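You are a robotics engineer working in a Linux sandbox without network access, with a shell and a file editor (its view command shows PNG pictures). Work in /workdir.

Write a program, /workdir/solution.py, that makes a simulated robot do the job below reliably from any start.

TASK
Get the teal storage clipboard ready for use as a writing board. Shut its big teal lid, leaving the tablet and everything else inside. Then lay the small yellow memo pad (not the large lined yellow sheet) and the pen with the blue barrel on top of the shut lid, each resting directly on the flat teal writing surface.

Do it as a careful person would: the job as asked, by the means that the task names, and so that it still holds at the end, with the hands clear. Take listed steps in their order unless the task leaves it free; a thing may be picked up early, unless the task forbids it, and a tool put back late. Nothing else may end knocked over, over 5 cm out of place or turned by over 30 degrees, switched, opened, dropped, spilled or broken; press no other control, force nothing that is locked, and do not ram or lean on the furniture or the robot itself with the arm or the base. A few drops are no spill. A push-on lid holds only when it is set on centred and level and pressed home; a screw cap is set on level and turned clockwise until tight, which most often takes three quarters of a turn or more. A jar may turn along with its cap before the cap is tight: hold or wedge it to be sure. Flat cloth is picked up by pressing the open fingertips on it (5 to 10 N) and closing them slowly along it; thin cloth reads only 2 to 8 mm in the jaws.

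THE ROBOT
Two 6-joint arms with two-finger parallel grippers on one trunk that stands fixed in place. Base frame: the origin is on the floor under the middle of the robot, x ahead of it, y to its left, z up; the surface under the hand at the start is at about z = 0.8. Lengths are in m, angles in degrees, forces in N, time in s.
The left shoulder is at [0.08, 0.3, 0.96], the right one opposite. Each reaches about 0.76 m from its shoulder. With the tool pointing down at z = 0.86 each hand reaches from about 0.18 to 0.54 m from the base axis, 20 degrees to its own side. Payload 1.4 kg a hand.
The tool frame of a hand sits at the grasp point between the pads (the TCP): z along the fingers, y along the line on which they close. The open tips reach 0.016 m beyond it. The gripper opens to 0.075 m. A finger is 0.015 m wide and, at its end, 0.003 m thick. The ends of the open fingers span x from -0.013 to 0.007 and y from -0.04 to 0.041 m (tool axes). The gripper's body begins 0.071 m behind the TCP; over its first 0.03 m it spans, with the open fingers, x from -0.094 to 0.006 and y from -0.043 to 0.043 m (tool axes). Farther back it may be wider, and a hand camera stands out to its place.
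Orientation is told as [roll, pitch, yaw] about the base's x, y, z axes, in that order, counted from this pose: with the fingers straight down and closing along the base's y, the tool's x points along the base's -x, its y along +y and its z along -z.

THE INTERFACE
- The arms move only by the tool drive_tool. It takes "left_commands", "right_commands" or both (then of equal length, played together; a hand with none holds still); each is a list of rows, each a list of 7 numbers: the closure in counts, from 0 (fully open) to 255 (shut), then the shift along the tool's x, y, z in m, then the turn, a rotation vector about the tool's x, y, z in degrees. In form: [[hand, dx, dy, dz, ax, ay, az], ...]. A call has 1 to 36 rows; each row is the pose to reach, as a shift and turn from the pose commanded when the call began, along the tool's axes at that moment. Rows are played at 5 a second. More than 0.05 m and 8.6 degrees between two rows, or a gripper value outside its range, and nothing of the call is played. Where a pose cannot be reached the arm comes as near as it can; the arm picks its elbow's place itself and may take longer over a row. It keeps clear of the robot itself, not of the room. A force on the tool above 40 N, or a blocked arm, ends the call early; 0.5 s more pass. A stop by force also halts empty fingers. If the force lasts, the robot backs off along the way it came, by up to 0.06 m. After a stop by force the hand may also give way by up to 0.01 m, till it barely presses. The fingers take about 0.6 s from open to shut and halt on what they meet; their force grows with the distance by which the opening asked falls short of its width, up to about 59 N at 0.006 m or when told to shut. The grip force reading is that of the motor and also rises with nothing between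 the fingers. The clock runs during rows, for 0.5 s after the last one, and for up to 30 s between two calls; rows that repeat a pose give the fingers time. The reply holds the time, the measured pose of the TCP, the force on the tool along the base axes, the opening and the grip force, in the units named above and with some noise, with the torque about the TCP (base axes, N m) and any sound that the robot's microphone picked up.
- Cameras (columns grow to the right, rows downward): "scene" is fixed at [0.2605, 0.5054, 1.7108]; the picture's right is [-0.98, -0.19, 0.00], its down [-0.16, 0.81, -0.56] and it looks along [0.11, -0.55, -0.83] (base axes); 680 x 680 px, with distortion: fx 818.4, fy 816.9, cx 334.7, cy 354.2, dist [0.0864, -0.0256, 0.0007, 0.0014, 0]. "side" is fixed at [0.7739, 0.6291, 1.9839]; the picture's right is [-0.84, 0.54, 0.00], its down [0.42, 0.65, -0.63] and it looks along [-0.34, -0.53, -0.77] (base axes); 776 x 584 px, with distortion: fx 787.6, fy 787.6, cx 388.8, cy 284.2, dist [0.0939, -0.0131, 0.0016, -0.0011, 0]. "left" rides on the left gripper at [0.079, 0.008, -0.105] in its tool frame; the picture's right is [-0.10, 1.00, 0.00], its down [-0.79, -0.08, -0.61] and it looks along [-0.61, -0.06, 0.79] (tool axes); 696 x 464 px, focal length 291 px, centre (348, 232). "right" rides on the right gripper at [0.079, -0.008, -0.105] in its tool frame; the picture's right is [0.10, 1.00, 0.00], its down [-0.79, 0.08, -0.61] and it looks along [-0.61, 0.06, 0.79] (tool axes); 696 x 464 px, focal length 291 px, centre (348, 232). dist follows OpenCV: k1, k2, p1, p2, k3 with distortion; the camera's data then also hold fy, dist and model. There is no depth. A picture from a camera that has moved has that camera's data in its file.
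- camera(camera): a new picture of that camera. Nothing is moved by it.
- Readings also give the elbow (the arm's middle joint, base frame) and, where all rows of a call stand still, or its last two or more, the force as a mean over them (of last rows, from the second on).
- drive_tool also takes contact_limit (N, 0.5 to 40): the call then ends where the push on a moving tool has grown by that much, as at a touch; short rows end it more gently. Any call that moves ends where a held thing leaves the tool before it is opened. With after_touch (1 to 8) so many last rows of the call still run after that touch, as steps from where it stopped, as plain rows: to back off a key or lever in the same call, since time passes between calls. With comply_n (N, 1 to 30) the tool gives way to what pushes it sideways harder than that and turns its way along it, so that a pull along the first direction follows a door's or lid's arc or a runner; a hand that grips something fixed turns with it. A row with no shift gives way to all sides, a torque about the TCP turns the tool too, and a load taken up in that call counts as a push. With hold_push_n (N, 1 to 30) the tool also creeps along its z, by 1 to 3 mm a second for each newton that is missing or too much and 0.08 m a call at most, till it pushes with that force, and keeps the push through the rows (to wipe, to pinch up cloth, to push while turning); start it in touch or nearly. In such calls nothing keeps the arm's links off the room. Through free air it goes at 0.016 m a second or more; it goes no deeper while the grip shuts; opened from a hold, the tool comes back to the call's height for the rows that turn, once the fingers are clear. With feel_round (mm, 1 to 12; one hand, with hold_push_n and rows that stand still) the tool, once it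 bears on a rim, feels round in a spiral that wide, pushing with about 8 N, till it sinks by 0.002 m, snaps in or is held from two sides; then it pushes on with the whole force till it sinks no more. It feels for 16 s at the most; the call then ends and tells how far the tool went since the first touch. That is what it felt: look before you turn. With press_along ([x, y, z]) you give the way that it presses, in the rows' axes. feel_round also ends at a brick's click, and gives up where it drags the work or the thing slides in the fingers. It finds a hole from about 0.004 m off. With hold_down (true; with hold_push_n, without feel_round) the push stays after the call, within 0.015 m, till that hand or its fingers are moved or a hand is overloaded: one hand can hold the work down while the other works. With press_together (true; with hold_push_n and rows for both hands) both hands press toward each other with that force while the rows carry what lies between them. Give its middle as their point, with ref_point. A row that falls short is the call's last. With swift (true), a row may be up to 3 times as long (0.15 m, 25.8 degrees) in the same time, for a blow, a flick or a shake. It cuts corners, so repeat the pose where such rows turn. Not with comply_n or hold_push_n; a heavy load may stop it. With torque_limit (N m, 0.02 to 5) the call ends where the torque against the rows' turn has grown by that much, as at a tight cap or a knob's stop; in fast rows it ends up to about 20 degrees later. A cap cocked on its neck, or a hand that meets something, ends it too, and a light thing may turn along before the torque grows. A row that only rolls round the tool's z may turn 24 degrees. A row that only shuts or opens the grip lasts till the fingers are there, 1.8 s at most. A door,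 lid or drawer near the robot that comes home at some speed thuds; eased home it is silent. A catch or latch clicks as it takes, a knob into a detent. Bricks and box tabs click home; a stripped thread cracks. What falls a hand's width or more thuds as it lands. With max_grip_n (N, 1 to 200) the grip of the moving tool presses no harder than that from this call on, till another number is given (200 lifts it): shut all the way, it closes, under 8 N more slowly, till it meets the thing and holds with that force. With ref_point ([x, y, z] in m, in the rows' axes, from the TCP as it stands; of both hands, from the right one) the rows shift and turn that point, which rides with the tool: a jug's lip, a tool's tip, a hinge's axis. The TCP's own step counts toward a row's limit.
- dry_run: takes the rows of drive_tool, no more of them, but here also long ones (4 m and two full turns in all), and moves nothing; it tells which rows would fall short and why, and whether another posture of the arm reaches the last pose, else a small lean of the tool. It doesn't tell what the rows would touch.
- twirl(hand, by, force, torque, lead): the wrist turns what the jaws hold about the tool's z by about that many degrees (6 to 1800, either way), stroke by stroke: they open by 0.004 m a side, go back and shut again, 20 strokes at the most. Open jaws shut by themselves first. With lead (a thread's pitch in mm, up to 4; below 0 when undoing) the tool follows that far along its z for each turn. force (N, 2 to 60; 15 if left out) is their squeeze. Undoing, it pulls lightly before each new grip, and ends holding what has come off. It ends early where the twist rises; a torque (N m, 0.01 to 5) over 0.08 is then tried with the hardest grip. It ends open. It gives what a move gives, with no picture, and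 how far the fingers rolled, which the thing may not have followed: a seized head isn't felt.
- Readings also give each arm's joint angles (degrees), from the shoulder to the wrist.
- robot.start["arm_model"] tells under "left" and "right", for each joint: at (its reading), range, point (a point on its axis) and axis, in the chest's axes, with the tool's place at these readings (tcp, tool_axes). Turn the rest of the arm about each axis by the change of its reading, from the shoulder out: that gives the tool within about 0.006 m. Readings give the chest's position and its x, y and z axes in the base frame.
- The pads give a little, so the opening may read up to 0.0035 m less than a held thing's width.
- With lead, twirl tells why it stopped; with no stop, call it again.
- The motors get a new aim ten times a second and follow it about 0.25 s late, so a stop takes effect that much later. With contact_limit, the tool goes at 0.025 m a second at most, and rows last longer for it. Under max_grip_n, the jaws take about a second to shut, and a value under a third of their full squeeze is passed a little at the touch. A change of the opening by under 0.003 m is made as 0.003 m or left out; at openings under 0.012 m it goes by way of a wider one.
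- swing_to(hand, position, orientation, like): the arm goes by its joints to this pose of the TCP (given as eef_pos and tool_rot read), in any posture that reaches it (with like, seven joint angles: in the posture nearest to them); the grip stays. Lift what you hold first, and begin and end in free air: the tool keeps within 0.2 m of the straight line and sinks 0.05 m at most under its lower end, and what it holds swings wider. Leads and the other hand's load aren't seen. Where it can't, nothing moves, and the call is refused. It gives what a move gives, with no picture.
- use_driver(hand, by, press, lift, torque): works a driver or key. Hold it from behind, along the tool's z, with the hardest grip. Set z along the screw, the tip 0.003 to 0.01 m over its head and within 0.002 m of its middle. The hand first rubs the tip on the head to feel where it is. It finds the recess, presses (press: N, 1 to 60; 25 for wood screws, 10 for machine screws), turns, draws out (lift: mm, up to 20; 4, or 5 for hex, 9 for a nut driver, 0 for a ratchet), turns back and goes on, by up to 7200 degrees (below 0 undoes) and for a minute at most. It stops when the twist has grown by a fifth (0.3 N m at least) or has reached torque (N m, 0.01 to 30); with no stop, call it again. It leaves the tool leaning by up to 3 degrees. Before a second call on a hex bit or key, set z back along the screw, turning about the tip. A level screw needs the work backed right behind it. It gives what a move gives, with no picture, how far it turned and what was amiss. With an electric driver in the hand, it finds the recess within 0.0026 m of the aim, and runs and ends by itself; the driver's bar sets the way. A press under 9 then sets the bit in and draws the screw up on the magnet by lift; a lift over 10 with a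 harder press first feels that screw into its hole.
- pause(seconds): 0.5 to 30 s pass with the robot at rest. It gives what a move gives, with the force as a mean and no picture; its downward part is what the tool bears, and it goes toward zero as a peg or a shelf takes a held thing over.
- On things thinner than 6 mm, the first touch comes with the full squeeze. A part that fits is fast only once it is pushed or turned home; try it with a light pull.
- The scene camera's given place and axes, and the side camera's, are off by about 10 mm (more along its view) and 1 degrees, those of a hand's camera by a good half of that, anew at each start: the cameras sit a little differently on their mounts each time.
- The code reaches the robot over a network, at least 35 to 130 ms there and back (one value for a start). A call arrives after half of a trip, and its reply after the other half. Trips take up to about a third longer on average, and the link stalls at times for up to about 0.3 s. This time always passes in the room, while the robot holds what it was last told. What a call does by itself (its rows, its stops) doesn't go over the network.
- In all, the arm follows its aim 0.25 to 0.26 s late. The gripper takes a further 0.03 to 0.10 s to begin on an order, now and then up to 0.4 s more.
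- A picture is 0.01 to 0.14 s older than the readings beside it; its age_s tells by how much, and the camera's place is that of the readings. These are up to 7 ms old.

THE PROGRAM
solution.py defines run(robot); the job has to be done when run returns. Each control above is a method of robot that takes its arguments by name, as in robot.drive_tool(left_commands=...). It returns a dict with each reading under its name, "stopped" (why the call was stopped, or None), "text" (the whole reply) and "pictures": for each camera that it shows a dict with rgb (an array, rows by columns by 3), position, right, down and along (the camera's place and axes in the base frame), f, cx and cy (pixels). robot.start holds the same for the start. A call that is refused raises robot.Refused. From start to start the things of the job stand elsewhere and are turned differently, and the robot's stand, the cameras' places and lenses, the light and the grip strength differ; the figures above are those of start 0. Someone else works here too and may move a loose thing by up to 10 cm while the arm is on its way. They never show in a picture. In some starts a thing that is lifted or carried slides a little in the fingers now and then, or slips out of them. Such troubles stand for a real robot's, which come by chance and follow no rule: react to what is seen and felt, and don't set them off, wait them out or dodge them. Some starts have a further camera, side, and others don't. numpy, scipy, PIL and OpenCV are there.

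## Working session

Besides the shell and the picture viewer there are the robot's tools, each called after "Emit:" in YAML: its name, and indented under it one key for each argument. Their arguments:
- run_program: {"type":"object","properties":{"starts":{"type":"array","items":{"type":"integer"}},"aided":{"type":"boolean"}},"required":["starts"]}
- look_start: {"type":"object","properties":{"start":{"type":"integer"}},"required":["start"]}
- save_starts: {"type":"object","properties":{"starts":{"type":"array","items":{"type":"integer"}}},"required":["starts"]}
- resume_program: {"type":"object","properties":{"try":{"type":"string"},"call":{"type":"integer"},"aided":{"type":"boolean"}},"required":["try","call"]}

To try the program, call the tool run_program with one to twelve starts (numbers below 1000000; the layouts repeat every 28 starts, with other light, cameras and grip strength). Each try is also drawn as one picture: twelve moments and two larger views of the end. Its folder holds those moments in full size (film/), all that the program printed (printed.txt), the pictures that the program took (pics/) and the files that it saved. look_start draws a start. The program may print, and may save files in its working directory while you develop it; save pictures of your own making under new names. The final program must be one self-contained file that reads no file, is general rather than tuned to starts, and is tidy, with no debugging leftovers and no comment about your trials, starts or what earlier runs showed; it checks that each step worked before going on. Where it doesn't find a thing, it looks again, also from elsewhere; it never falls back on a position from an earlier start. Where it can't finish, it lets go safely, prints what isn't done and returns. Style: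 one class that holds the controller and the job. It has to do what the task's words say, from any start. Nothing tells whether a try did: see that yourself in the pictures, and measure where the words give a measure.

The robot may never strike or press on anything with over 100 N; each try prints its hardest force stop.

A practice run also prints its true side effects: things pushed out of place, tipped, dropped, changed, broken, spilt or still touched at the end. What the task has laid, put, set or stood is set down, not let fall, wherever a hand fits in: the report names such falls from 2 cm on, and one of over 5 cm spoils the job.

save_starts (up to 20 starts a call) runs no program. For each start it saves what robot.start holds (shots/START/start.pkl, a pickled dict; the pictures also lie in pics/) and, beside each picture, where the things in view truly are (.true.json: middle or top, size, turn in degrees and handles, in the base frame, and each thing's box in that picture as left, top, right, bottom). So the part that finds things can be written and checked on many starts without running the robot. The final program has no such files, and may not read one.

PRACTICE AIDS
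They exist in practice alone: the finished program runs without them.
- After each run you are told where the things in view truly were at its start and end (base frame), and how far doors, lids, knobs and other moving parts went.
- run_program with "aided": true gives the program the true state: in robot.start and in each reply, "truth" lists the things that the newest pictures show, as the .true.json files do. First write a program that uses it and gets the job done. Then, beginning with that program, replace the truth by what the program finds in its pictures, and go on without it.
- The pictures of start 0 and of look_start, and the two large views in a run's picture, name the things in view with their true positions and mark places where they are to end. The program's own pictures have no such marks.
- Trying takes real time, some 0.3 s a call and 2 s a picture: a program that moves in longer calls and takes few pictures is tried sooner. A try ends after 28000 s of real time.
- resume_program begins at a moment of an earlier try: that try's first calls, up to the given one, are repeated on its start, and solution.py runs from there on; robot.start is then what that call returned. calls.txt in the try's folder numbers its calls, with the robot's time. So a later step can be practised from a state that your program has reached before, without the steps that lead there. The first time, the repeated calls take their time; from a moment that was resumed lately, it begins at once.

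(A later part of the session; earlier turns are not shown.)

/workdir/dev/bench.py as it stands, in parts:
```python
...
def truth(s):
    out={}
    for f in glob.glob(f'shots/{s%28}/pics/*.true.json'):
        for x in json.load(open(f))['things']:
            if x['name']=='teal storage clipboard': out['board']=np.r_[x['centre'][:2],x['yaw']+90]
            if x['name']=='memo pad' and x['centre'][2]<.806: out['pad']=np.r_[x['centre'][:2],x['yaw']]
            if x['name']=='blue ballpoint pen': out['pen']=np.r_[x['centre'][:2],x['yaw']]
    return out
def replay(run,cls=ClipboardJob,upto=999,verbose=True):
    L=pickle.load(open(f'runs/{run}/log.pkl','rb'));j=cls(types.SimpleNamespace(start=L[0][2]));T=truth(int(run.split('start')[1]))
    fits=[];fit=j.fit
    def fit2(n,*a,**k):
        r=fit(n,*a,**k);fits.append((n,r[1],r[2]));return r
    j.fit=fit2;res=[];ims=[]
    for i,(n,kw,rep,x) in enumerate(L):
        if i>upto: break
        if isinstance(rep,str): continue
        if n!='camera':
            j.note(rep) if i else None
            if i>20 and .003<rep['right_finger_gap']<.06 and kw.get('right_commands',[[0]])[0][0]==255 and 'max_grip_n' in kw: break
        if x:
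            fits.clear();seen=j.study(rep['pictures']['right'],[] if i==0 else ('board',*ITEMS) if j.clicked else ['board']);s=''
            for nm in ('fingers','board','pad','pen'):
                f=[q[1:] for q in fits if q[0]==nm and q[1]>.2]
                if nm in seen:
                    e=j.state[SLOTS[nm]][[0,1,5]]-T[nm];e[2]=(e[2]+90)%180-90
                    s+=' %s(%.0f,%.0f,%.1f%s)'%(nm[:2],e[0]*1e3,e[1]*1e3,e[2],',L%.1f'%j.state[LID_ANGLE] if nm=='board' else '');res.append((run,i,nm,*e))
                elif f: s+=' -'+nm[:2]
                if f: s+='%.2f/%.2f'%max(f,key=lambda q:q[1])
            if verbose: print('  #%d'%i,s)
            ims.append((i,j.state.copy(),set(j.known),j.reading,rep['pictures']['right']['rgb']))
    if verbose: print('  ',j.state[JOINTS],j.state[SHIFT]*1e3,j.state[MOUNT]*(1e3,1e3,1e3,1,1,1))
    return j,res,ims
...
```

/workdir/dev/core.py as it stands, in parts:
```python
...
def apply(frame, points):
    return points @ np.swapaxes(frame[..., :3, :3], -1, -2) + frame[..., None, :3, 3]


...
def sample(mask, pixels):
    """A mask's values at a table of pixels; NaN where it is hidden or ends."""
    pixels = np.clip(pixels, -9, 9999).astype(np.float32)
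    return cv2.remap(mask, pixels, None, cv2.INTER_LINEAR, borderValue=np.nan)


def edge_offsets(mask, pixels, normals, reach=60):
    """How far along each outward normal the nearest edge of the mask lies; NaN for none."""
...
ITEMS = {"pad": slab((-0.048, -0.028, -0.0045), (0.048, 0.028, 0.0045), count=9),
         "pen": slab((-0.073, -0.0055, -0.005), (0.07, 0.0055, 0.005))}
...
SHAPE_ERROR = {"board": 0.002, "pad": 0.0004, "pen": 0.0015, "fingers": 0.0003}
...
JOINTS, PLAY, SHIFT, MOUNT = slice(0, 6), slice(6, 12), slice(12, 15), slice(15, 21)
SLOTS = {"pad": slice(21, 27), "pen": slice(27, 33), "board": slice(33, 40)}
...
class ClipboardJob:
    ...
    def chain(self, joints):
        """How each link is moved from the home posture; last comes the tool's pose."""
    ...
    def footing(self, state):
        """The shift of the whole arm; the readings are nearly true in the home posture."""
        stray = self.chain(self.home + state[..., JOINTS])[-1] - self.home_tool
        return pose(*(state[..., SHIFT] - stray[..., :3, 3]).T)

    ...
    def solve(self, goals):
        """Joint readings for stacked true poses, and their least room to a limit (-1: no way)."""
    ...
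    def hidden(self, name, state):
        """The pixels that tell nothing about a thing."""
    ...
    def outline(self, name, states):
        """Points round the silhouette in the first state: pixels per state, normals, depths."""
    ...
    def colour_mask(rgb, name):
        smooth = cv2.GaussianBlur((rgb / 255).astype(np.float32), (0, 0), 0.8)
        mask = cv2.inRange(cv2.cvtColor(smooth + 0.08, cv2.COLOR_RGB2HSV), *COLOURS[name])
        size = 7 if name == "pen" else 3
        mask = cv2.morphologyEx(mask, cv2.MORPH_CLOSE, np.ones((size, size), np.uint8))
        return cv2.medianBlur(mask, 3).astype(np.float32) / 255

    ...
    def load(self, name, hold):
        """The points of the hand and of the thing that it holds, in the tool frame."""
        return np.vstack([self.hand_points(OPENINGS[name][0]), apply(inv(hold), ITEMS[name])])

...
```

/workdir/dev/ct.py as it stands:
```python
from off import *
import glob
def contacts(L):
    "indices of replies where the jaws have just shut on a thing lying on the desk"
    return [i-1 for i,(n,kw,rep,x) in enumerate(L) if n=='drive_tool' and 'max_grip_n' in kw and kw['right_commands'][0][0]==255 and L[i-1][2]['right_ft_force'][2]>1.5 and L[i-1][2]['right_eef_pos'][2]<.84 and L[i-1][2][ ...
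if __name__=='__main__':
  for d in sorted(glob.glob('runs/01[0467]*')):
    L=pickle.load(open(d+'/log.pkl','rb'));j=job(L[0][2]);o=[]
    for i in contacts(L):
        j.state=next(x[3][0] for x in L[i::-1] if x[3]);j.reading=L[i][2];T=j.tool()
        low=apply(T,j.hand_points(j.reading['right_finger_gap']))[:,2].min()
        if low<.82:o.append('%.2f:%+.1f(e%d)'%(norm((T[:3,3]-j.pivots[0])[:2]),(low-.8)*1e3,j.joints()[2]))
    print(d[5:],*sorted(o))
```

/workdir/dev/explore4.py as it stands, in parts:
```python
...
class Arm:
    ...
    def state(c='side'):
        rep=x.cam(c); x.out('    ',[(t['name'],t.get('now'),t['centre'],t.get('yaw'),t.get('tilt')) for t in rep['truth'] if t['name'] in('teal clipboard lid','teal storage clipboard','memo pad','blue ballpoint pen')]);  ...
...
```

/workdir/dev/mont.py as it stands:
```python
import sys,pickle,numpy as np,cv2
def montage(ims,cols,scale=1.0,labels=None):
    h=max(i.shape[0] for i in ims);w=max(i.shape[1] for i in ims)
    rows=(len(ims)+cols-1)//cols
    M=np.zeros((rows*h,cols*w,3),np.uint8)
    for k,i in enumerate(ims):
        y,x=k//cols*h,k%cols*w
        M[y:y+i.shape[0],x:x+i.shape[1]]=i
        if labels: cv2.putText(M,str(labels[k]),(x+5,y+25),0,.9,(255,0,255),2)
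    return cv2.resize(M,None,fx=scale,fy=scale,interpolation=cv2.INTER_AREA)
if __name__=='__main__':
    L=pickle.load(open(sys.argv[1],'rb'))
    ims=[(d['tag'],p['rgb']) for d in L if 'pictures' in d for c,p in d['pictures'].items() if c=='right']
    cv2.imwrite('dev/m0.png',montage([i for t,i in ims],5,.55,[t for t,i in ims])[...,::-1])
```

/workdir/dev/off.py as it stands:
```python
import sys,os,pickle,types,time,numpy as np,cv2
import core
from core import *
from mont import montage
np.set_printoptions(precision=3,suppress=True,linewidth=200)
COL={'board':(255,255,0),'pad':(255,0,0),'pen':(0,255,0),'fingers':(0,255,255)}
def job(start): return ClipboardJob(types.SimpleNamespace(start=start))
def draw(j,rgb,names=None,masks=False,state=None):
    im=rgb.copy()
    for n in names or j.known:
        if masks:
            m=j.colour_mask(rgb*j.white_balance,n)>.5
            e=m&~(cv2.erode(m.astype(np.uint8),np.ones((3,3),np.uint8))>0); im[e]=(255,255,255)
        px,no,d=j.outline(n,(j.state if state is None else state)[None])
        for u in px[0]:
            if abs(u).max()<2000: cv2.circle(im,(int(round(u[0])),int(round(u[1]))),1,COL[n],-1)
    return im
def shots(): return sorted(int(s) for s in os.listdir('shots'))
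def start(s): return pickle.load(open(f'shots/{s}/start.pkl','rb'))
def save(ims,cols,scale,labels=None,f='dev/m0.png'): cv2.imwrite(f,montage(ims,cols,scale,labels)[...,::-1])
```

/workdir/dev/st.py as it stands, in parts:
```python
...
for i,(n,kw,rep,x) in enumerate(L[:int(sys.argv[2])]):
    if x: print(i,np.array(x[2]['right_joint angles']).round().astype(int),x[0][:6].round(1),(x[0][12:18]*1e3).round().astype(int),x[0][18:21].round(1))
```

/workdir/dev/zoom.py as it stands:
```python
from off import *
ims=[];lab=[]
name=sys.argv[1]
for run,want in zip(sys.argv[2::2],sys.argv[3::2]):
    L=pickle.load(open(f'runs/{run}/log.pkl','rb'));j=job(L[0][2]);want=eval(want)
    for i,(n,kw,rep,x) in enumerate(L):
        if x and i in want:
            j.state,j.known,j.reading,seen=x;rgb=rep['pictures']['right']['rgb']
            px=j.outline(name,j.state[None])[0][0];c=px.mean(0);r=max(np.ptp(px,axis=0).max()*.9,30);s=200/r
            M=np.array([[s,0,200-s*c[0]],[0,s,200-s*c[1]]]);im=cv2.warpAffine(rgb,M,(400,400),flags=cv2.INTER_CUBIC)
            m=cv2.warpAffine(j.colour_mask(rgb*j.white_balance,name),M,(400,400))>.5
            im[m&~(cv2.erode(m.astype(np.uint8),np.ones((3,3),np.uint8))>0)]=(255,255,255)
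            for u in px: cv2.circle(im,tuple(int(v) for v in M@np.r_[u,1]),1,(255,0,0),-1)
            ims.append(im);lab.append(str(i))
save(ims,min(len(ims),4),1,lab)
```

```bash
cd /workdir && grep -A44 "^handle (pen" runs/017_start123/out.txt | grep -E "#|->" | sed 's/^ *//; s/  */ /g; s/, / /g; s/\b0\.\([0-9]\)/.\1/g; s/board \[[^]]*\]//; s/pad \[[^]]*\]/P/' | cut -c1-110 | head -40
cat > dev/ba.py <<'E'
from off import *
from bench import truth
from ct import contacts
N=40+18
SAG,BACK,GAIN=slice(40,46),slice(46,52),slice(52,58)
class J(ClipboardJob):
    def tool(s,joints=None,state=None):
        joints=s.joints() if joints is None else joints; state=s.state if state is None else state
        *links,t=s.chain(joints); com=t[:3,3]-.11*t[:3,2]
        lev=np.array([-np.cross(l[:3,:3]@a,com-apply(l,p[None])[0])[2] for l,a,p in zip(links,s.axes,s.pivots)])
        if not hasattr(s,'lev0'): s.lev0=lev
        ex=0 if state.shape[-1]==40 else state[...,SAG]*(lev-s.lev0)+state[...,BACK]*np.tanh(lev/.01)+state[...,GAIN]*(joints-s.home)/100
        return s.footing(state)@s.chain(joints+state[...,JOINTS]+ex)[-1]
def ba(run,sag,back,gain):
    L=pickle.load(open(f'runs/{run}/log.pkl','rb'));j=J(types.SimpleNamespace(start=L[0][2]));j.tool();T=truth(int(run.split('start')[1]))
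    obs=[];used=[]
    for i,(n,kw,rep,x) in enumerate(L):
        if not x: continue
        q=np.array(x[2]['right_joint angles'])
        if any(abs(q-u).max()<6 for u in used): continue
        rgb=rep['pictures']['right']['rgb']*j.white_balance
        for nm in (x[3] if i else ['fingers']):
            if nm in ITEMS and norm(x[0][SLOTS[nm]][:2]-T[nm][:2])>.025: continue
            st=np.zeros(N);st[SLOTS['board']]=(*T['board'][:2],.8,0,0,T['board'][2],91 if x[0][39]>45 else 0)
            if nm in ITEMS:
                yaw=T[nm][2]+180*round((x[0][SLOTS[nm]][5]-T[nm][2])/180)
                st[SLOTS[nm]]=(*T[nm][:2],.8045 if nm=='pad' else .805,180*round(x[0][SLOTS[nm]][3]/180),0,yaw)
            obs.append((i,nm,x[2],j.colour_mask(rgb,nm),st));used.append(q)
        if len(obs)>26: break
    sd=np.r_[(.6,.6,2,4,2,4),[1e-4]*6,(.004,.004,.004),[.006]*3,[.4]*3,(.001,.001,.0003,.01,.01,.4)*2,(.001,.001,.0003,.01,.01,.3,.2),np.array(sag)+1e-4,np.array(back)+1e-4,np.array(gain)+1e-4]
    p=np.zeros(N);p[:21]=[x[3][0] for x in L[:70] if x[3]][-1][:21];nud=np.vstack([np.zeros(N),1e-5*np.eye(N)])
    for slack in (12,8,5,3,2,1.5,1,1):
        H=np.diag(sd**-2.);g=-p*sd**-2.;ms=[]
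        for i,nm,j.reading,m,st in obs:
            px,no,d=j.outline(nm,st+p+nud)
            mask=np.where(j.hidden(nm,st+p),np.float32('nan'),m);tol=slack*np.hypot(.8,SHAPE_ERROR[nm]*j.lens['f']/d)
            mi=edge_offsets(mask,px[0],no)/tol;v=np.isfinite(sample(mask,px[:1])[0]);u=v&np.isfinite(mi);mi=mi[u]
            S=(((px[1:]-px[0])*no).sum(-1)/tol/1e-5)[:,u];W=S*(20/len(d)/(1+(mi/2)**2)**2);H+=W@S.T;g+=W@mi
            ms.append(np.sum(1/(1+(mi/2.5)**4))/max(v.sum(),1))
        p+=np.linalg.solve(H,g)
    s=np.sqrt(np.diag(inv(H)));f=lambda k:' '.join('%d:%.2f±%.2f'%(n+1,a,b) for n,(a,b) in enumerate(zip(p[k],s[k])) if b>1e-3)
    print(run,'n',len(obs),'match %.3f min %.2f'%(np.mean(ms),min(ms)),'sag',f(SAG),'back',f(BACK),'gain',f(GAIN))
if __name__=='__main__':
  z=[0]*6
  for run in sys.argv[1:]:
    ba(run,z,z,z);ba(run,(0,5,5,8,8,0),z,z);ba(run,z,z,[1.5]*6)
E
OMP_NUM_THREADS=1 timeout 570 python3 dev/ba.py 017_start116 017_start123 017_start119 016_start63
```

```text
-> plan (<[ .629 -.27 .817] [-14. -29. 77.]> .0340 <[ .45 -.031 .845] [-14. -29. 137.]>) .7s
#61 d 8 <[ .629 -.266 .877] [-14. -29. 77.]> low .8575 F [8.6 .1 .8] gap .0359 
#62 d 3 <[ .628 -.268 .876] [-14. -29. 77.]> low .8572 F [-1.9 .9 .3] gap .0329 
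#63 look  pen [.631 -.263 .805 -.0 -.1 -110.1] | bo .24/.92 pa .21/.18 pe 1.00/.90
#64 d 4 <[ .625 -.266 .838] [-13. -29. 77.]> low .8191 F [9.4 -.5 -.2] gap .0329 
#65 look pen [.631 -.263 .805 -.0 -.1 -110.2] | pa .31/.14 pe 1.00/.61
#66 d 4 <[ .626 -.266 .829] [-13. -29. 76.]> low .8098 F [4.1 .0 -.7] gap .0329 
#67 d 4 <[ .628 -.267 .826] [-15. -30. 77.]> low .8064 F [5.4 -.5 3.0] gap .0329 
#68 d 2 <[ .628 -.266 .826] [-15. -30. 77.]> low .8062 F [7.6 -.1 3.7] gap .0329 
#69 d 3 <[ .628 -.267 .826] [-15. -30. 77.]> low .8066 F [-2.4 .4 .5] gap .0329 
-> lower .0090 .0s
#70 d 3 <[ .633 -.269 .835] [-16. -30. 78.]> low .8197 F [-1.3 .2 1.8] gap .0 
#71 d 3 <[ .632 -.269 .835] [-16. -30. 78.]> low .8153 F [-2.1 .6 1.1] gap .034 
-> pick False .7s
#72 d 7 <[ .635 -.27 .902] [-17. -30. 78.]> low .8820 F [-6.0 -.3 -.5] gap .034 
-> handle None 1.4s
#73 d 14 <[ .347 -.278 1.117] [-24. -39. 76.]> low 1.0898 F [2.7 -.2 3.4] gap .0751 
#74 look  P | bo .56/.97 pa 1.00/.97
-> find {'board' 'pad'} .8s
#75 d 14 <[ .633 -.214 .941] [-30. 5. 104.]> low .9076 F [-13.1 -3.5 -2.1] gap .0751 
#76 look pen [.641 -.266 .805 .0 -.0 -109.1] | pe 1.00/.92
-> find {'pen'} .8s
-> plan (<[ .636 -.268 .818] [-19. -19. 77.]> .0340 <[ .429 -.009 .846] [-19. -19. 137.]>) .7s
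#77 d 7 <[ .635 -.268 .874] [-18. -19. 77.]> low .8531 F [-9.7 .1 -.9] gap .0344 
#78 d 3 <[ .636 -.267 .876] [-19. -19. 77.]> low .8542 F [-3.5 -.5 -.6] gap .0344 
#79 look pen [.639 -.264 .805 180.0 -.0 -109.9] | pe .94/.84
#80 d 4 <[ .632 -.265 .838] [-18. -19. 76.]> low .8168 F [9.5 -.6 .3] gap .0344 
#81 look pen [.639 -.264 .805 360.0 -.1 -110.0] | pe 1.00/.71
#82 d 3 <[ .634 -.267 .831] [-19. -19. 77.]> low .8095 F [6.8 .2 -.7] gap .0344 
#83 d 4 <[ .638 -.267 .83 ] [-21. -19. 77.]> low .8085 F [-.2 .3 .7] gap .0344 
#84 d 2 <[ .639 -.267 .829] [-21. -19. 77.]> low .8077 F [-4.2 -.3 1.3] gap .0344 
#85 d 3 <[ .638 -.267 .832] [-20. -19. 77.]> low .8102 F [-6.3 -.1 -.3] gap .0344 
-> lower .0120 .0s
#86 d 3 <[ .638 -.267 .831] [-20. -19. 77.]> low .8136 F [-6.9 -.5 -.5] gap .0089 
-> pick True .7s
#87 d 5 <[ .636 -.267 .868] [-20. -19. 77.]> low .8501 F [1.5 .0 -1.0] gap .0089 
#88 d 2 <[ .639 -.267 .883] [-21. -19. 77.]> low .8652 F [8.4 -.3 1.9] gap .0089 
#89 d 28 <[ .432 -.01 .87 ] [-20. -19. 137.]> low .8529 F [4.0 1.5 -1.3] gap .0089 
#90 d 2 <[ .428 -.009 .873] [-20. -19. 138.]> low .8557 F [.0 .0 -.6] gap .0089 
-> carry None .1s
017_start116 n 16 match 0.854 min 0.63 sag  back  gain 
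017_start116 n 16 match 0.867 min 0.66 sag 2:1.05±1.15 3:-4.15±1.99 4:2.90±2.18 5:-1.87±3.14 back  gain 
017_start116 n 16 match 0.868 min 0.64 sag  back  gain 1:0.06±0.53 2:-0.26±0.62 3:-0.31±0.31 4:0.15±0.41 5:0.58±0.34 6:-0.30±0.29
017_start123 n 19 match 0.820 min 0.12 sag  back  gain 
017_start123 n 19 match 0.846 min 0.20 sag 2:3.44±1.14 3:1.24±1.79 4:2.12±1.88 5:3.76±3.09 back  gain 
017_start123 n 19 match 0.838 min 0.14 sag  back  gain 1:0.28±0.41 2:0.03±0.55 3:-0.90±0.27 4:-1.21±0.62 5:0.37±0.40 6:0.08±0.34
017_start119 n 15 match 0.918 min 0.84 sag  back  gain 
017_start119 n 15 match 0.928 min 0.85 sag 2:1.71±1.22 3:1.58±1.74 4:-1.07±2.10 5:8.61±3.11 back  gain 
017_start119 n 15 match 0.938 min 0.85 sag  back  gain 1:-1.13±0.49 2:-0.48±0.68 3:-0.65±0.31 4:-0.84±0.51 5:-1.32±0.39 6:-0.16±0.27
016_start63 n 27 match 0.960 min 0.88 sag  back  gain 
016_start63 n 27 match 0.964 min 0.89 sag 2:2.19±0.75 3:-1.76±2.43 4:2.15±3.27 5:4.08±2.39 back  gain 
016_start63 n 27 match 0.961 min 0.86 sag  back  gain 1:-0.34±0.42 2:0.27±0.47 3:-0.40±0.27 4:-0.26±0.51 5:-0.21±0.33 6:-0.01±0.25
```

```bash
cd /workdir && python3 dev/zoom.py pen 017_start123 '[63,65,79,81]'
```

```text
(no output)
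```

View /workdir/dev/m0.png

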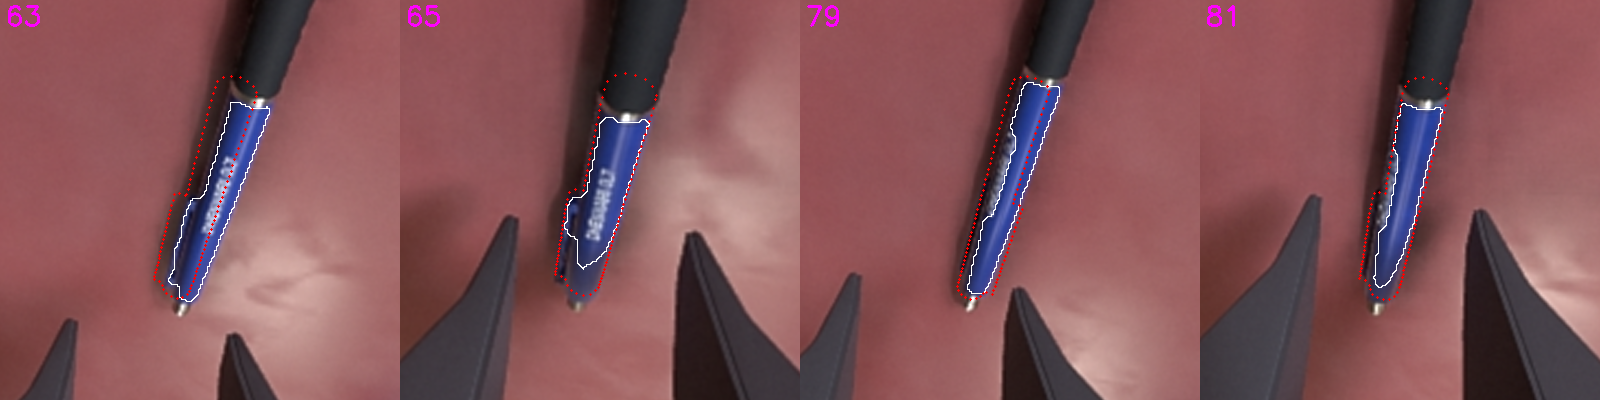

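```bash
cd /workdir && sed -n 1,560p dev/core.py
```

```text
"""Shut the teal storage clipboard, then lay the memo pad and the blue pen on its lid.

The right hand does the work. One Kalman filter holds the errors of its joints and of its
camera's mount together with the places of the things. Every picture from that camera refines
the filter by matching the things' silhouettes to the edges of colour masks.

Lengths are in metres and angles in degrees. Poses are 4x4 matrices, single or stacked.
"""
import itertools

import cv2
import numpy as np
from numpy.linalg import inv, norm
from scipy.spatial.transform import Rotation


def pose(x=0, y=0, z=0, roll=0, pitch=0, yaw=0):
    values = np.stack(np.broadcast_arrays(x, y, z, roll, pitch, yaw), -1).astype(float)
    flat = values.reshape(-1, 6)
    frames = np.tile(np.eye(4), (len(flat), 1, 1))
    frames[:, :3, :3] = Rotation.from_euler("xyz", flat[:, 3:], degrees=True).as_matrix()
    frames[:, :3, 3] = flat[:, :3]
    return frames.reshape(values.shape[:-1] + (4, 4))


def apply(frame, points):
    return points @ np.swapaxes(frame[..., :3, :3], -1, -2) + frame[..., None, :3, 3]


def raised(frame, height):
    return pose(z=height) @ frame


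def resting(frame, points, level):
    """A pose moved up or down till the lowest of its points is on a level."""
    return raised(frame, level - apply(frame, points)[..., 2].min(-1))


def values_of(frame):
    """x, y, z, roll, pitch and yaw of a pose."""
    return np.r_[frame[:3, 3], Rotation.from_matrix(frame[:3, :3]).as_euler("xyz", degrees=True)]


def levelled(frame):
    return pose(*values_of(frame) * (1, 1, 1, 0, 0, 1))


def turn_of(frame):
    """The rotation vector of a pose."""
    turns = Rotation.from_matrix(frame[..., :3, :3].reshape(-1, 3, 3))
    return turns.as_rotvec(degrees=True).reshape(frame.shape[:-2] + (3,))


def line(start, end):
    """Poses along the straight way from start (left out) to end."""
    change = inv(start) @ end
    shift, turn = change[:3, 3], turn_of(change)
    count = int(max(norm(shift) / 0.015, norm(turn) / 8)) + 1
    shares = np.arange(1, count + 1)[:, None] / count
    steps = pose(*(shares * shift).T)
    steps[:, :3, :3] = Rotation.from_rotvec(shares * turn, degrees=True).as_matrix()
    return start @ steps


def grid(*axes):
    return np.array(list(itertools.product(*axes)), float)


def slab(low, high, radius=1e-6, count=13):
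    """Points round the lower and upper rim of a box with rounded corners."""
    low, high = np.array(low), np.array(high)
    shares = grid(*[np.linspace(0, 1, count)] * 2)
    rim = low[:2] + shares[(shares % 1 == 0).any(1)] * (high - low)[:2]
    core = np.clip(rim, low[:2] + radius, high[:2] - radius)
    rim = core + radius * (rim - core) / norm(rim - core, axis=1, keepdims=True)
    return np.array([(x, y, z) for z in (low[2], high[2]) for x, y in rim])


def box_distance(points, solid):
    """Signed distance of points from the bounding box of a solid."""
    beyond = np.maximum(solid.min(0) - points, points - solid.max(0))
    return norm(np.maximum(beyond, 0), axis=-1) + np.minimum(beyond.max(-1), 0)


def sample(mask, pixels):
    """A mask's values at a table of pixels; NaN where it is hidden or ends."""
    pixels = np.clip(pixels, -9, 9999).astype(np.float32)
    return cv2.remap(mask, pixels, None, cv2.INTER_LINEAR, borderValue=np.nan)


def edge_offsets(mask, pixels, normals, reach=60):
    """How far along each outward normal the nearest edge of the mask lies; NaN for none."""
    steps = np.arange(-reach, reach + 1)
    values = sample(mask, pixels[:, None] + steps[:, None] * normals[:, None]) - 0.5
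    inner, outer = values[:, :-1], values[:, 1:]
    leaves = (inner >= 0) & (outer < 0)
    offsets = np.where(leaves, steps[:-1] + inner / np.where(leaves, inner - outer, 1), np.nan)
    nearest = np.argmin(np.where(leaves, abs(offsets), np.inf), axis=1)
    return offsets[np.arange(len(offsets)), nearest]


DESK = 0.8
DOWN = np.diag([-1.0, 1.0, -1.0, 1.0])

# The hand, in the tool frame. A shut finger's sections are: z, back x, front x, inner y, outer y.
FINGER = np.array([(0.0158, -0.0007, 0.0042, 0, 0.0018),
                   (0.013, -0.0067, 0.0086, 0, 0.0018),
                   (-0.0127, -0.0312, 0.008, 0.0013, 0.0065),
                   (-0.045, -0.0516, 0.0081, 0.0017, 0.0202),
                   (-0.065, -0.063, 0.012, 0.002, 0.022)])
TIP = FINGER[0, 0]
PALM = slab((-0.11, -0.062, -0.2), (0.012, 0.062, -0.06), count=5)
CAMERA_CASE = slab((0.06, -0.03, -0.135), (0.11, 0.015, -0.09), count=2)
FULL_GAP = 0.075

# The clipboard: x along the hinge toward the clip, y toward the hinge, origin under its middle.
# The lid, its latch and its clip are given from the hinge.
BOARD_HEIGHT = 0.028
HINGE = pose(0, 0.1235, 0.017)
TRAY = slab((-0.1815, -0.118, 0.002), (0.1815, 0.1215, 0.019), 0.022, 19)
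FLAP_ZONE = slab((-0.19, -0.13, 0), (-0.131, 0.13, BOARD_HEIGHT))
LID = slab((-0.13, -0.244, 0), (0.1815, -0.003, 0.011), 0.012, 19)
KNUCKLES = slab((-0.125, -0.008, -0.005), (0.16, 0.005, 0.005))
LATCH = slab((-0.025, -0.252, -0.017), (0.029, -0.244, 0.011), count=2)
CLIP = slab((0.128, -0.186, 0), (0.1815, -0.061, 0.03), count=2)
WRITING_AREA = np.array([(-0.128, -0.115), (0.15, 0.115)])

# The loose things: x along their length, origin in their middle.
ITEMS = {"pad": slab((-0.048, -0.028, -0.0045), (0.048, 0.028, 0.0045), count=9),
         "pen": slab((-0.073, -0.0055, -0.005), (0.07, 0.0055, 0.005))}
PAD_FACES = [grid((-0.048, 0.048), (-0.028, 0.028), [0.0045]),
             grid((-0.048, 0.048), [0.028], (-0.0045, 0.0045)),
             grid([-0.048], (-0.028, 0.028), (-0.0045, 0.0045)),
             grid([0.048], (-0.028, 0.028), (-0.0045, 0.0045))]
BARREL = slab((-0.005, -0.005, -0.061), (0.005, 0.005, 0.02), 0.005, 4)[:, ::-1]
PEN_CLIP = grid((-0.058, -0.019), (0, 0.008), (-0.002, 0.002))
PEN_GRIP = grid(np.linspace(0.03, 0.054, 9), [0], [0.002])

# Colours as lowest and highest (hue, saturation, value).
COLOURS = {"board": ((160, 0.36, 0), (205, 1, 9)),
           "pad": ((34, 0.25, 0), (95, 1, 9)),
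           "pad in glare": ((34, 0.125, 0.78), (95, 1, 9)),
           "pen": ((201, 0.26, 0), (275, 1, 9)),
           "paper": ((0, 0, 0.4), (360, 0.2, 9)),
           "tablet": ((0, 0, 0), (360, 0.36, 0.15)),
           "fingers": ((0, 0, 0), (360, 0.31, 0.53))}
# How far a true silhouette may lie from that of its model.
SHAPE_ERROR = {"board": 0.002, "pad": 0.0004, "pen": 0.0015, "fingers": 0.0003}
# Up to this distance from the camera a small thing can be told by its shape.
SHARP_SIGHT = 0.6

# The filter's state. A thing's slot holds its pose; the board's ends with the lid's angle.
JOINTS, PLAY, SHIFT, MOUNT = slice(0, 6), slice(6, 12), slice(12, 15), slice(15, 21)
SLOTS = {"pad": slice(21, 27), "pen": slice(27, 33), "board": slice(33, 40)}
LID_ANGLE, LID_SLOT, STATE_SIZE = 39, slice(39, 40), 40
PLAY_SPREAD = (0.2, 0.1, 0.1, 0.15, 0.15, 0.15)
FLAT_SPREAD = (0.03, 0.03, 0.0007, 0.3, 0.3, 20)
LEANING_SPREAD = (0.03, 0.03, 0.003, 7, 7, 20)

# Working heights, the length of a row's step, and forces in N.
HOVER, NEAR, CARRY_ROOM = 0.06, 0.03, 0.015
BRISK, CAREFUL, SLOW = 0.03, 0.012, 0.005
GRIP_FORCE, LATCH_FORCE = 18, 29
OPENINGS = {"pad": (FULL_GAP, 0.066), "pen": (0.034, 0.02)}

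STEPS = {"lid": "shutting the lid", "pad": "laying the memo pad on the lid",
         "pen": "laying the blue pen on the lid"}


class ClipboardJob:
    """The controller of the right arm, its picture of the desk, and the job."""

    def __init__(self, robot):
        self.robot = robot
        self.reading = robot.start
        self.read_arm_model()
        self.aim = self.joints()
        self.gap = FULL_GAP
        self.clicked = False
        self.masks = {}
        self.known = set()
        self.on_teal = dict.fromkeys(ITEMS, False)
        self.misses = dict.fromkeys(ITEMS, 0)
        self.done = set()

        picture = robot.start["pictures"]["right"]
        self.lens = picture
        self.mount = inv(self.chain(self.aim)[-1]) @ self.given_camera(picture)
        height, width, _ = picture["rgb"].shape
        grey = picture["rgb"][-height // 10:, 2 * width // 5:3 * width // 5].mean((0, 1)) + 1
        brightness = np.median(picture["rgb"][:height // 2].max(-1))
        self.white_balance = grey.mean() / grey * 143 / np.clip(brightness, 90, 200)

        self.state, self.cov = np.zeros(STATE_SIZE), np.eye(STATE_SIZE)
        self.assume(JOINTS, 0, (0.6, 0.6, 2, 4, 2, 4))
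        self.assume(PLAY, 0, PLAY_SPREAD)
        self.assume(SHIFT, 0, (0.002, 0.002, 0.003))
        self.assume(MOUNT, 0, (0.006, 0.006, 0.006, 0.4, 0.4, 0.4))

    # Kinematics

    def read_arm_model(self):
        model = self.reading["arm_model"]["right"]
        chest = np.array(self.reading["chest position"])
        self.driven = norm(model["axis"], axis=1) > 0.5
        self.home, self.limits, self.axes, self.pivots = (
            np.array(model[key])[self.driven] for key in ("at", "range", "axis", "point"))
        self.axes /= norm(self.axes, axis=1, keepdims=True)
        self.pivots += chest
        self.twists = np.zeros((6, 4, 4))
        self.twists[:, :3, :3] = np.cross(np.eye(3), self.axes[:, None])
        self.twists[:, :3, 3] = np.cross(self.pivots, self.axes)
        self.home_tool = pose(*(chest + model["tcp"]))
        self.home_tool[:3, :3] = Rotation.from_matrix(model["tool_axes"]).as_matrix().T

    def chain(self, joints):
        """How each link is moved from the home posture; last comes the tool's pose."""
        links = [np.eye(4)]
        for twist, angle in zip(self.twists, np.moveaxis(np.radians(joints - self.home), -1, 0)):
            angle = angle[..., None, None]
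            screw = np.eye(4) + np.sin(angle) * twist + (1 - np.cos(angle)) * (twist @ twist)
            links.append(links[-1] @ screw)
        return links[1:] + [links[-1] @ self.home_tool]

    def joints(self):
        return np.array(self.reading["right_joint angles"])[self.driven]

    def footing(self, state):
        """The shift of the whole arm; the readings are nearly true in the home posture."""
        stray = self.chain(self.home + state[..., JOINTS])[-1] - self.home_tool
        return pose(*(state[..., SHIFT] - stray[..., :3, 3]).T)

    def tool(self, joints=None, state=None):
        """The tool's true pose at the given joint readings, else at the present ones."""
        joints = self.joints() if joints is None else joints
        state = self.state if state is None else state
        return self.footing(state) @ self.chain(joints + state[..., JOINTS] + state[..., PLAY])[-1]

    def solve(self, goals):
        """Joint readings for stacked true poses, and their least room to a limit (-1: no way)."""
        goals = inv(self.footing(self.state)) @ goals
        low, high = (self.limits + np.outer((0, 0, 12, 0, 0, 0), (1, 0))).T
        joints = np.tile(self.home, (len(goals), 1))
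        for _ in range(25):
            *links, tool = self.chain(joints + self.state[JOINTS])
            error = np.c_[(goals - tool)[:, :3, 3], 0.2 * np.radians(turn_of(goals @ inv(tool)))]
            slopes = []
            for link, axis, pivot in zip(links, self.axes, self.pivots):
                axis = link[:, :3, :3] @ axis
                lever = tool[:, :3, 3] - apply(link, pivot[None])[:, 0]
                slopes.append(np.c_[np.cross(axis, lever), 0.2 * axis])
            slopes = np.stack(slopes, 1)
            damped = slopes @ np.swapaxes(slopes, 1, 2) + 1e-4 * np.eye(6)
            change = np.degrees(np.linalg.solve(damped, slopes @ error[..., None])[..., 0])
            change /= np.maximum(1, abs(change).max(1, keepdims=True) / 20)
            joints = np.clip(joints + change, low, high)
        room = np.minimum(joints - low, high - joints).min(1)
        return joints, np.where(norm(error, axis=1) < 5e-4, room, -1)

    def strain(self, *goal_sets):
        """A cost for nearing the joints' limits in any of the sets; infinite if out of reach."""
        room = self.solve(np.concatenate(goal_sets))[1].reshape(len(goal_sets), -1).min(0)
        return np.where(room > 2.5, np.maximum(0, 15 - room) / 10, np.inf)

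    # Moving

    def note(self, reply):
        self.reading = reply
        self.clicked |= "click" in reply["text"]

    def play(self, postures, step=CAREFUL, rest=1, **options):
        """Drive through the postures with the jaws at self.gap. False if the call ended early."""
        knots = np.vstack([self.aim, postures])
        way = np.vstack([np.linspace(a, b, 40) for a, b in zip(knots, knots[1:])])
        frames = self.chain(way)[-1]
        steps = inv(frames[:-1]) @ frames[1:]
        effort = np.maximum(norm(steps[:, :3, 3], axis=1) / step, norm(turn_of(steps), axis=1) / 7)
        effort = np.r_[0, np.cumsum(effort + 1e-9)]
        marks = np.linspace(0, effort[-1], int(effort[-1]) + 2)[1:]
        marks = np.r_[marks, [effort[-1]] * rest]
        way = np.column_stack([np.interp(marks, effort, angles) for angles in way.T])
        closure = round(255 * (1 - self.gap / FULL_GAP))
        for stretch in np.array_split(way, (len(way) + 35) // 36):
            changes = inv(self.chain(self.aim)[-1]) @ self.chain(stretch)[-1]
            rows = [[closure, *row] for row in np.c_[changes[:, :3, 3], turn_of(changes)].tolist()]
            self.note(self.robot.drive_tool(right_commands=rows, **options))
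            self.aim = stretch[-1]
            if self.reading["stopped"] or "short by" in self.reading["text"]:
                self.stay()
                return False
        return True

    def stay(self):
        """After an early end the commanded pose is unknown: make it the present one."""
        self.aim, here = self.joints(), self.reading
        try:
            self.note(self.robot.swing_to(hand="right", position=here["right_eef_pos"],
                                          orientation=here["right_tool_rot"],
                                          like=here["right_joint angles"]))
        except self.robot.Refused:
            pass

    def lag(self):
        """How far friction and weight keep the joints from their aim."""
        return self.aim - self.joints()

    def glide(self, *goals, step=CAREFUL, lag=0):
        """Move the tool along straight lines, as far as the arm can follow them."""
        way = np.vstack([line(a, b) for a, b in zip((self.tool(), *goals), goals)])
        postures, room = self.solve(way)
        count = np.argmax(np.r_[room, -1] < 0)
        postures = np.clip(postures[:count] + lag, *self.limits.T)
        return count > 0 and self.play(postures, step) and count == len(way)

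    def set_jaws(self, gap):
        self.gap = gap
        self.play([self.aim], rest=2, max_grip_n=GRIP_FORCE)

    def way_is_free(self, posture):
        """Whether a turn of the joints keeps the hand off things, or no nearer than at its ends."""
        frames = self.tool(np.linspace(self.joints(), posture, 25))
        points = apply(frames, self.hand_points(FULL_GAP))
        room = np.minimum(self.clearance(points), points[..., 2].min(-1) - DESK - 0.01)
        return room.min() > min(room[0], room[-1], 0.035) - 0.005

    def travel(self, goal):
        """Go to a pose in free air by the joints; if that way is blocked, over a high posture."""
        posture = self.solve(goal[None])[0][0]
        if self.way_is_free(posture):
            return self.play([posture], BRISK)
        high = self.solve(raised(self.home_tool, [0.1]))[0][0]
        return self.play([high, posture], BRISK)

    def lower(self, goal, overshoot, preload=0.002):
        """Sink to a pose, or a little beyond, till the hand bears lightly. Gives its height."""
        self.glide(raised(goal, 0.012), step=SLOW, lag=self.lag())
        lag = self.lag()
        self.glide(raised(goal, -0.001), step=SLOW, lag=lag)
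        for depth in np.arange(0.005, overshoot + 0.001, 0.004):
            before = self.tool()[2, 3]
            sunk = self.play(self.solve(raised(goal, [-depth]))[0] + lag, SLOW)
            if not sunk or before - self.tool()[2, 3] < 0.0015:
                break
        height = self.tool()[2, 3] - goal[2, 3]
        self.play(self.solve(raised(goal, [height - preload]))[0] + lag, SLOW)
        return height

    def lift_off(self):
        """Raise the fingertips just clear of what they bear on, so that they pinch no paper."""
        start, lag = self.tool(), self.lag()
        for posture in self.solve(raised(start, np.arange(0.003, 0.02, 0.0012)))[0]:
            if not self.play([posture + lag], SLOW) or self.tool()[2, 3] > start[2, 3] + 0.001:
                break

    def rise(self, height=HOVER):
        return self.glide(raised(self.tool(), height))

    def bearing(self, spot):
        return np.degrees(np.arctan2(*(spot - self.pivots[0])[1::-1]))

    def fingertip_pose(self, spots):
        """The most upright pose with the fingertips on the first spot that serves the rest too."""
        lean, twist = grid(range(0, 51, 5), (0, -60, 60, -90, 90)).T
        turns = pose(pitch=-lean, yaw=self.bearing(spots[0])) @ DOWN @ pose(z=-TIP, yaw=twist)
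        goals = [pose(*spot) @ turns for spot in spots]
        cost = self.strain(*goals, *(raised(goal, HOVER) for goal in goals))
        cost += lean / 20 + abs(twist) / 60
        cost[apply(turns, self.hand_points(0))[..., 2].min(1) < -0.003] = np.inf
        return goals[0][np.argmin(cost)] if np.isfinite(cost.min()) else None

    def hover_shut(self, goal):
        """Bring the shut fingers close over a pose, if there is one. True if they got there."""
        if goal is None or not self.travel(raised(goal, HOVER)):
            return False
        self.set_jaws(0)
        return self.glide(raised(goal, NEAR))

    # The picture of the desk

    def belief(self, slot, values, spread):
        """A copy of the filter in which one slot starts afresh."""
        state, cov = self.state.copy(), self.cov.copy()
        state[slot] = values
        cov[slot, :] = cov[:, slot] = 0
        cov[slot, slot] = np.diag(np.square(spread))
        return state, cov

    def assume(self, slot, values, spread):
        self.state, self.cov = self.belief(slot, values, spread)

    def frame(self, name, state=None):
        state = self.state if state is None else state
        if name == "lid":
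            return self.frame("board", state) @ HINGE @ pose(roll=-state[..., LID_ANGLE])
        return pose(*state[..., SLOTS[name]].T[:6])

    @staticmethod
    def finger_parts(gap):
        rings = [grid((back, front), (gap / 2 + inner, gap / 2 + outer), [z])
                 for z, back, front, inner, outer in FINGER]
        return [np.vstack(pair) * (1, side, 1) for pair in zip(rings, rings[1:])
                for side in (-1, 1)]

    def hand_points(self, gap):
        fingers = [np.linspace(part[:4], part[4:], 5).reshape(-1, 3)
                   for part in self.finger_parts(gap)]
        return np.vstack(fingers + [PALM, (PALM + PALM[::-1] * (0, 0, 1)) / (1, 1, 2), CAMERA_CASE])

    def clearance(self, points, names=("board", "clip", "pad", "pen")):
        """The least distance of each cloud of points from those of the things that are known."""
        lid = self.frame("lid")
        solids = {name: [(self.frame(name), solid)] for name, solid in ITEMS.items()
                  if name in self.known}
        if "board" in self.known:
            solids.update(board=[(self.frame("board"), TRAY), (lid, LID), (lid, LATCH)],
                          clip=[(lid, CLIP)])
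        least = np.ones(points.shape[:-2])
        for frame, solid in itertools.chain(*(solids.get(name, []) for name in names)):
            least = np.minimum(least, box_distance(apply(inv(frame), points), solid).min(-1))
        return least

    def writing_room(self, points):
        """How far each cloud of points lies inside the writing surface."""
        local = apply(inv(self.frame("board")), points)
        return -box_distance(local[..., :2], WRITING_AREA).max(-1)

    def overhang(self, points):
        """How far points lie outside the clipboard, seen from above."""
        return box_distance(apply(inv(self.frame("board")), points)[..., :2], TRAY[:, :2])

    def can_rest(self, name, state):
        """Whether a loose thing is borne by the desk or the lid without sticking in them."""
        frame = self.frame(name, state)
        points = apply(frame, ITEMS[name])
        if np.maximum(self.overhang(points), points[:, 2] - DESK - BOARD_HEIGHT).min() < -0.007:
            return False
        return abs(points[:, 2].min() - DESK) < 0.009 or self.overhang(frame[None, :3, 3]) < 0.008

    # Seeing

    @staticmethod
    def given_camera(picture):
        frame = pose(*picture["position"])
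        frame[:3, :3] = np.column_stack([picture[key] for key in ("right", "down", "along")])
        return frame

    def camera(self, state):
        return self.tool(state=state) @ self.mount @ pose(*state[..., MOUNT].T)

    def project(self, points):
        """Pixels of points that are given in the hand camera's frame."""
        centre = np.array([self.lens["cx"], self.lens["cy"]]) - 0.5
        return centre + self.lens["f"] * points[..., :2] / np.maximum(points[..., 2:], 1e-3)

    def parts(self, name, state):
        """The convex parts of a thing that have its colour, each with its frame in the camera."""
        view = inv(self.camera(state))
        if name == "board":
            lid = view @ self.frame("lid", state)
            return [(view @ self.frame(name, state), TRAY), (lid, LID), (lid, KNUCKLES)]
        if name == "fingers":
            frame = self.tool(state=state)
            solids = self.finger_parts(self.reading["right_finger_gap"])
        else:
            frame = self.frame(name, state)
            solids = PAD_FACES if name == "pad" else [BARREL, PEN_CLIP]
        return [(view @ frame, solid) for solid in solids]

    def hull(self, frame, solid):
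        """The points of a convex solid that make its silhouette, in order, and their pixels."""
        solid = solid[apply(frame, solid)[:, 2] > 0.01]
        pixels = self.project(apply(frame, solid))
        if len(solid) < 3:
            return solid[:0], pixels[:0]
        order = cv2.convexHull(pixels.astype(np.float32), returnPoints=False)[:, 0]
        return solid[order], pixels[order]

    def cover(self, parts, border):
        """The pixels on these parts or within a border of them."""
        canvas = np.zeros(self.lens["rgb"].shape[:2], np.uint8)
        for frame, solid in parts:
            pixels = np.round(self.hull(frame, solid)[1]).astype(np.int32)
            if len(pixels):
                cv2.fillConvexPoly(canvas, pixels, 1)
        return cv2.dilate(canvas, np.ones((2 * border + 1,) * 2, np.uint8)) > 0

    def hidden(self, name, state):
        """The pixels that tell nothing about a thing."""
        view = inv(self.camera(state))
        parts = [(view @ self.tool(state=state), PALM)]
        if name != "fingers":
            parts += self.parts("fingers", state)
        if name == "board":
            parts.append((view @ self.frame(name, state), FLAP_ZONE))
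            if state[LID_ANGLE] < 45:
                parts.append((view @ self.frame("lid", state), CLIP))
        return self.cover(parts, 4 if "fingers" in self.known else 20)

    def outline(self, name, states):
        """Points round the silhouette in the first state: pixels per state, normals, depths."""
        spacing = {"board": 0.01, "pad": 0.003}.get(name, 0.002)
        pieces, polygons = [], []
        for frames, solid in self.parts(name, states):
            corners, pixels = self.hull(frames[0], solid)
            if len(corners) < 3:
                continue
            normals = (np.roll(pixels, -1, 0) - pixels)[:, ::-1] * (1, -1)
            normals /= norm(normals, axis=1, keepdims=True)
            sides = np.roll(corners, -1, 0) - corners
            lengths = np.r_[0, np.cumsum(norm(sides, axis=1))]
            marks = np.arange(spacing / 2, lengths[-1], spacing)
            share, side = np.modf(np.interp(marks, lengths, np.arange(len(lengths))))
            side = side.astype(int) % len(sides)
            points = apply(frames, corners[side] + share[:, None] * sides[side])
            pieces.append((points, normals[side]))
            polygons.append((normals, (normals * pixels).sum(1)))
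        if not pieces:
            return np.zeros((len(states), 0, 2)), np.zeros((0, 2)), np.zeros(0)
        points, normals = (np.concatenate(column, -2) for column in zip(*pieces))
        pixels = self.project(points)
        beside = pixels[0] + 0.3 * normals
        free = np.all([(beside @ out.T > limit).any(1) for out, limit in polygons], 0)
        return pixels[:, free], normals[free], points[0, free, 2]

    @staticmethod
    def colour_mask(rgb, name):
        smooth = cv2.GaussianBlur((rgb / 255).astype(np.float32), (0, 0), 0.8)
        mask = cv2.inRange(cv2.cvtColor(smooth + 0.08, cv2.COLOR_RGB2HSV), *COLOURS[name])
        size = 7 if name == "pen" else 3
        mask = cv2.morphologyEx(mask, cv2.MORPH_CLOSE, np.ones((size, size), np.uint8))
        return cv2.medianBlur(mask, 3).astype(np.float32) / 255

    def blobs(self, name, mask, picture, camera, level):
        """(x, y, yaw) on a level plane of the likeliest patches of a mask near the arm."""
        length, width = {"board": (0.4, 0.3), "pad": (0.1, 0.06), "pen": (0.085, 0.012)}[name]
        contours, _ = cv2.findContours((mask > 0.5).astype(np.uint8), cv2.RETR_EXTERNAL,
                                       cv2.CHAIN_APPROX_NONE)
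        found = []
        for contour in contours:
            slopes = (contour[:, 0] + 0.5 - (picture["cx"], picture["cy"])) / picture["f"]
            rays = np.c_[slopes, np.ones(len(slopes))] @ camera[:3, :3].T
            rays = rays[rays[:, 2] < -0.3]
            if len(rays) < 30:
                continue
            points = camera[:2, 3] + rays[:, :2] * (level - camera[2, 3]) / rays[:, 2:]
            middle = np.median(points, axis=0)
            _, sides, yaw = cv2.minAreaRect(points.astype(np.float32))
            misfit = (abs(max(sides) - length) + abs(min(sides) - width)) / length
            likely = misfit < 0.8 or (name == "board" and max(sides) > 0.1)
            if likely and norm(middle - self.pivots[0, :2]) < 0.9:
                found.append((misfit, (*middle, yaw + 90 * (sides[1] > sides[0]))))
        return [place for _, place in sorted(found)[:3]]

    def fit(self, name, colour, prior, cov):
        """Update a belief so that the silhouette meets the mask's edges.

        Gives the new belief, the share of the outline in view and how well that share is met.
        """
        information, state, step = inv(cov), prior, 1e-5
        nudges = np.vstack([np.zeros(STATE_SIZE), step * np.eye(STATE_SIZE)])
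```

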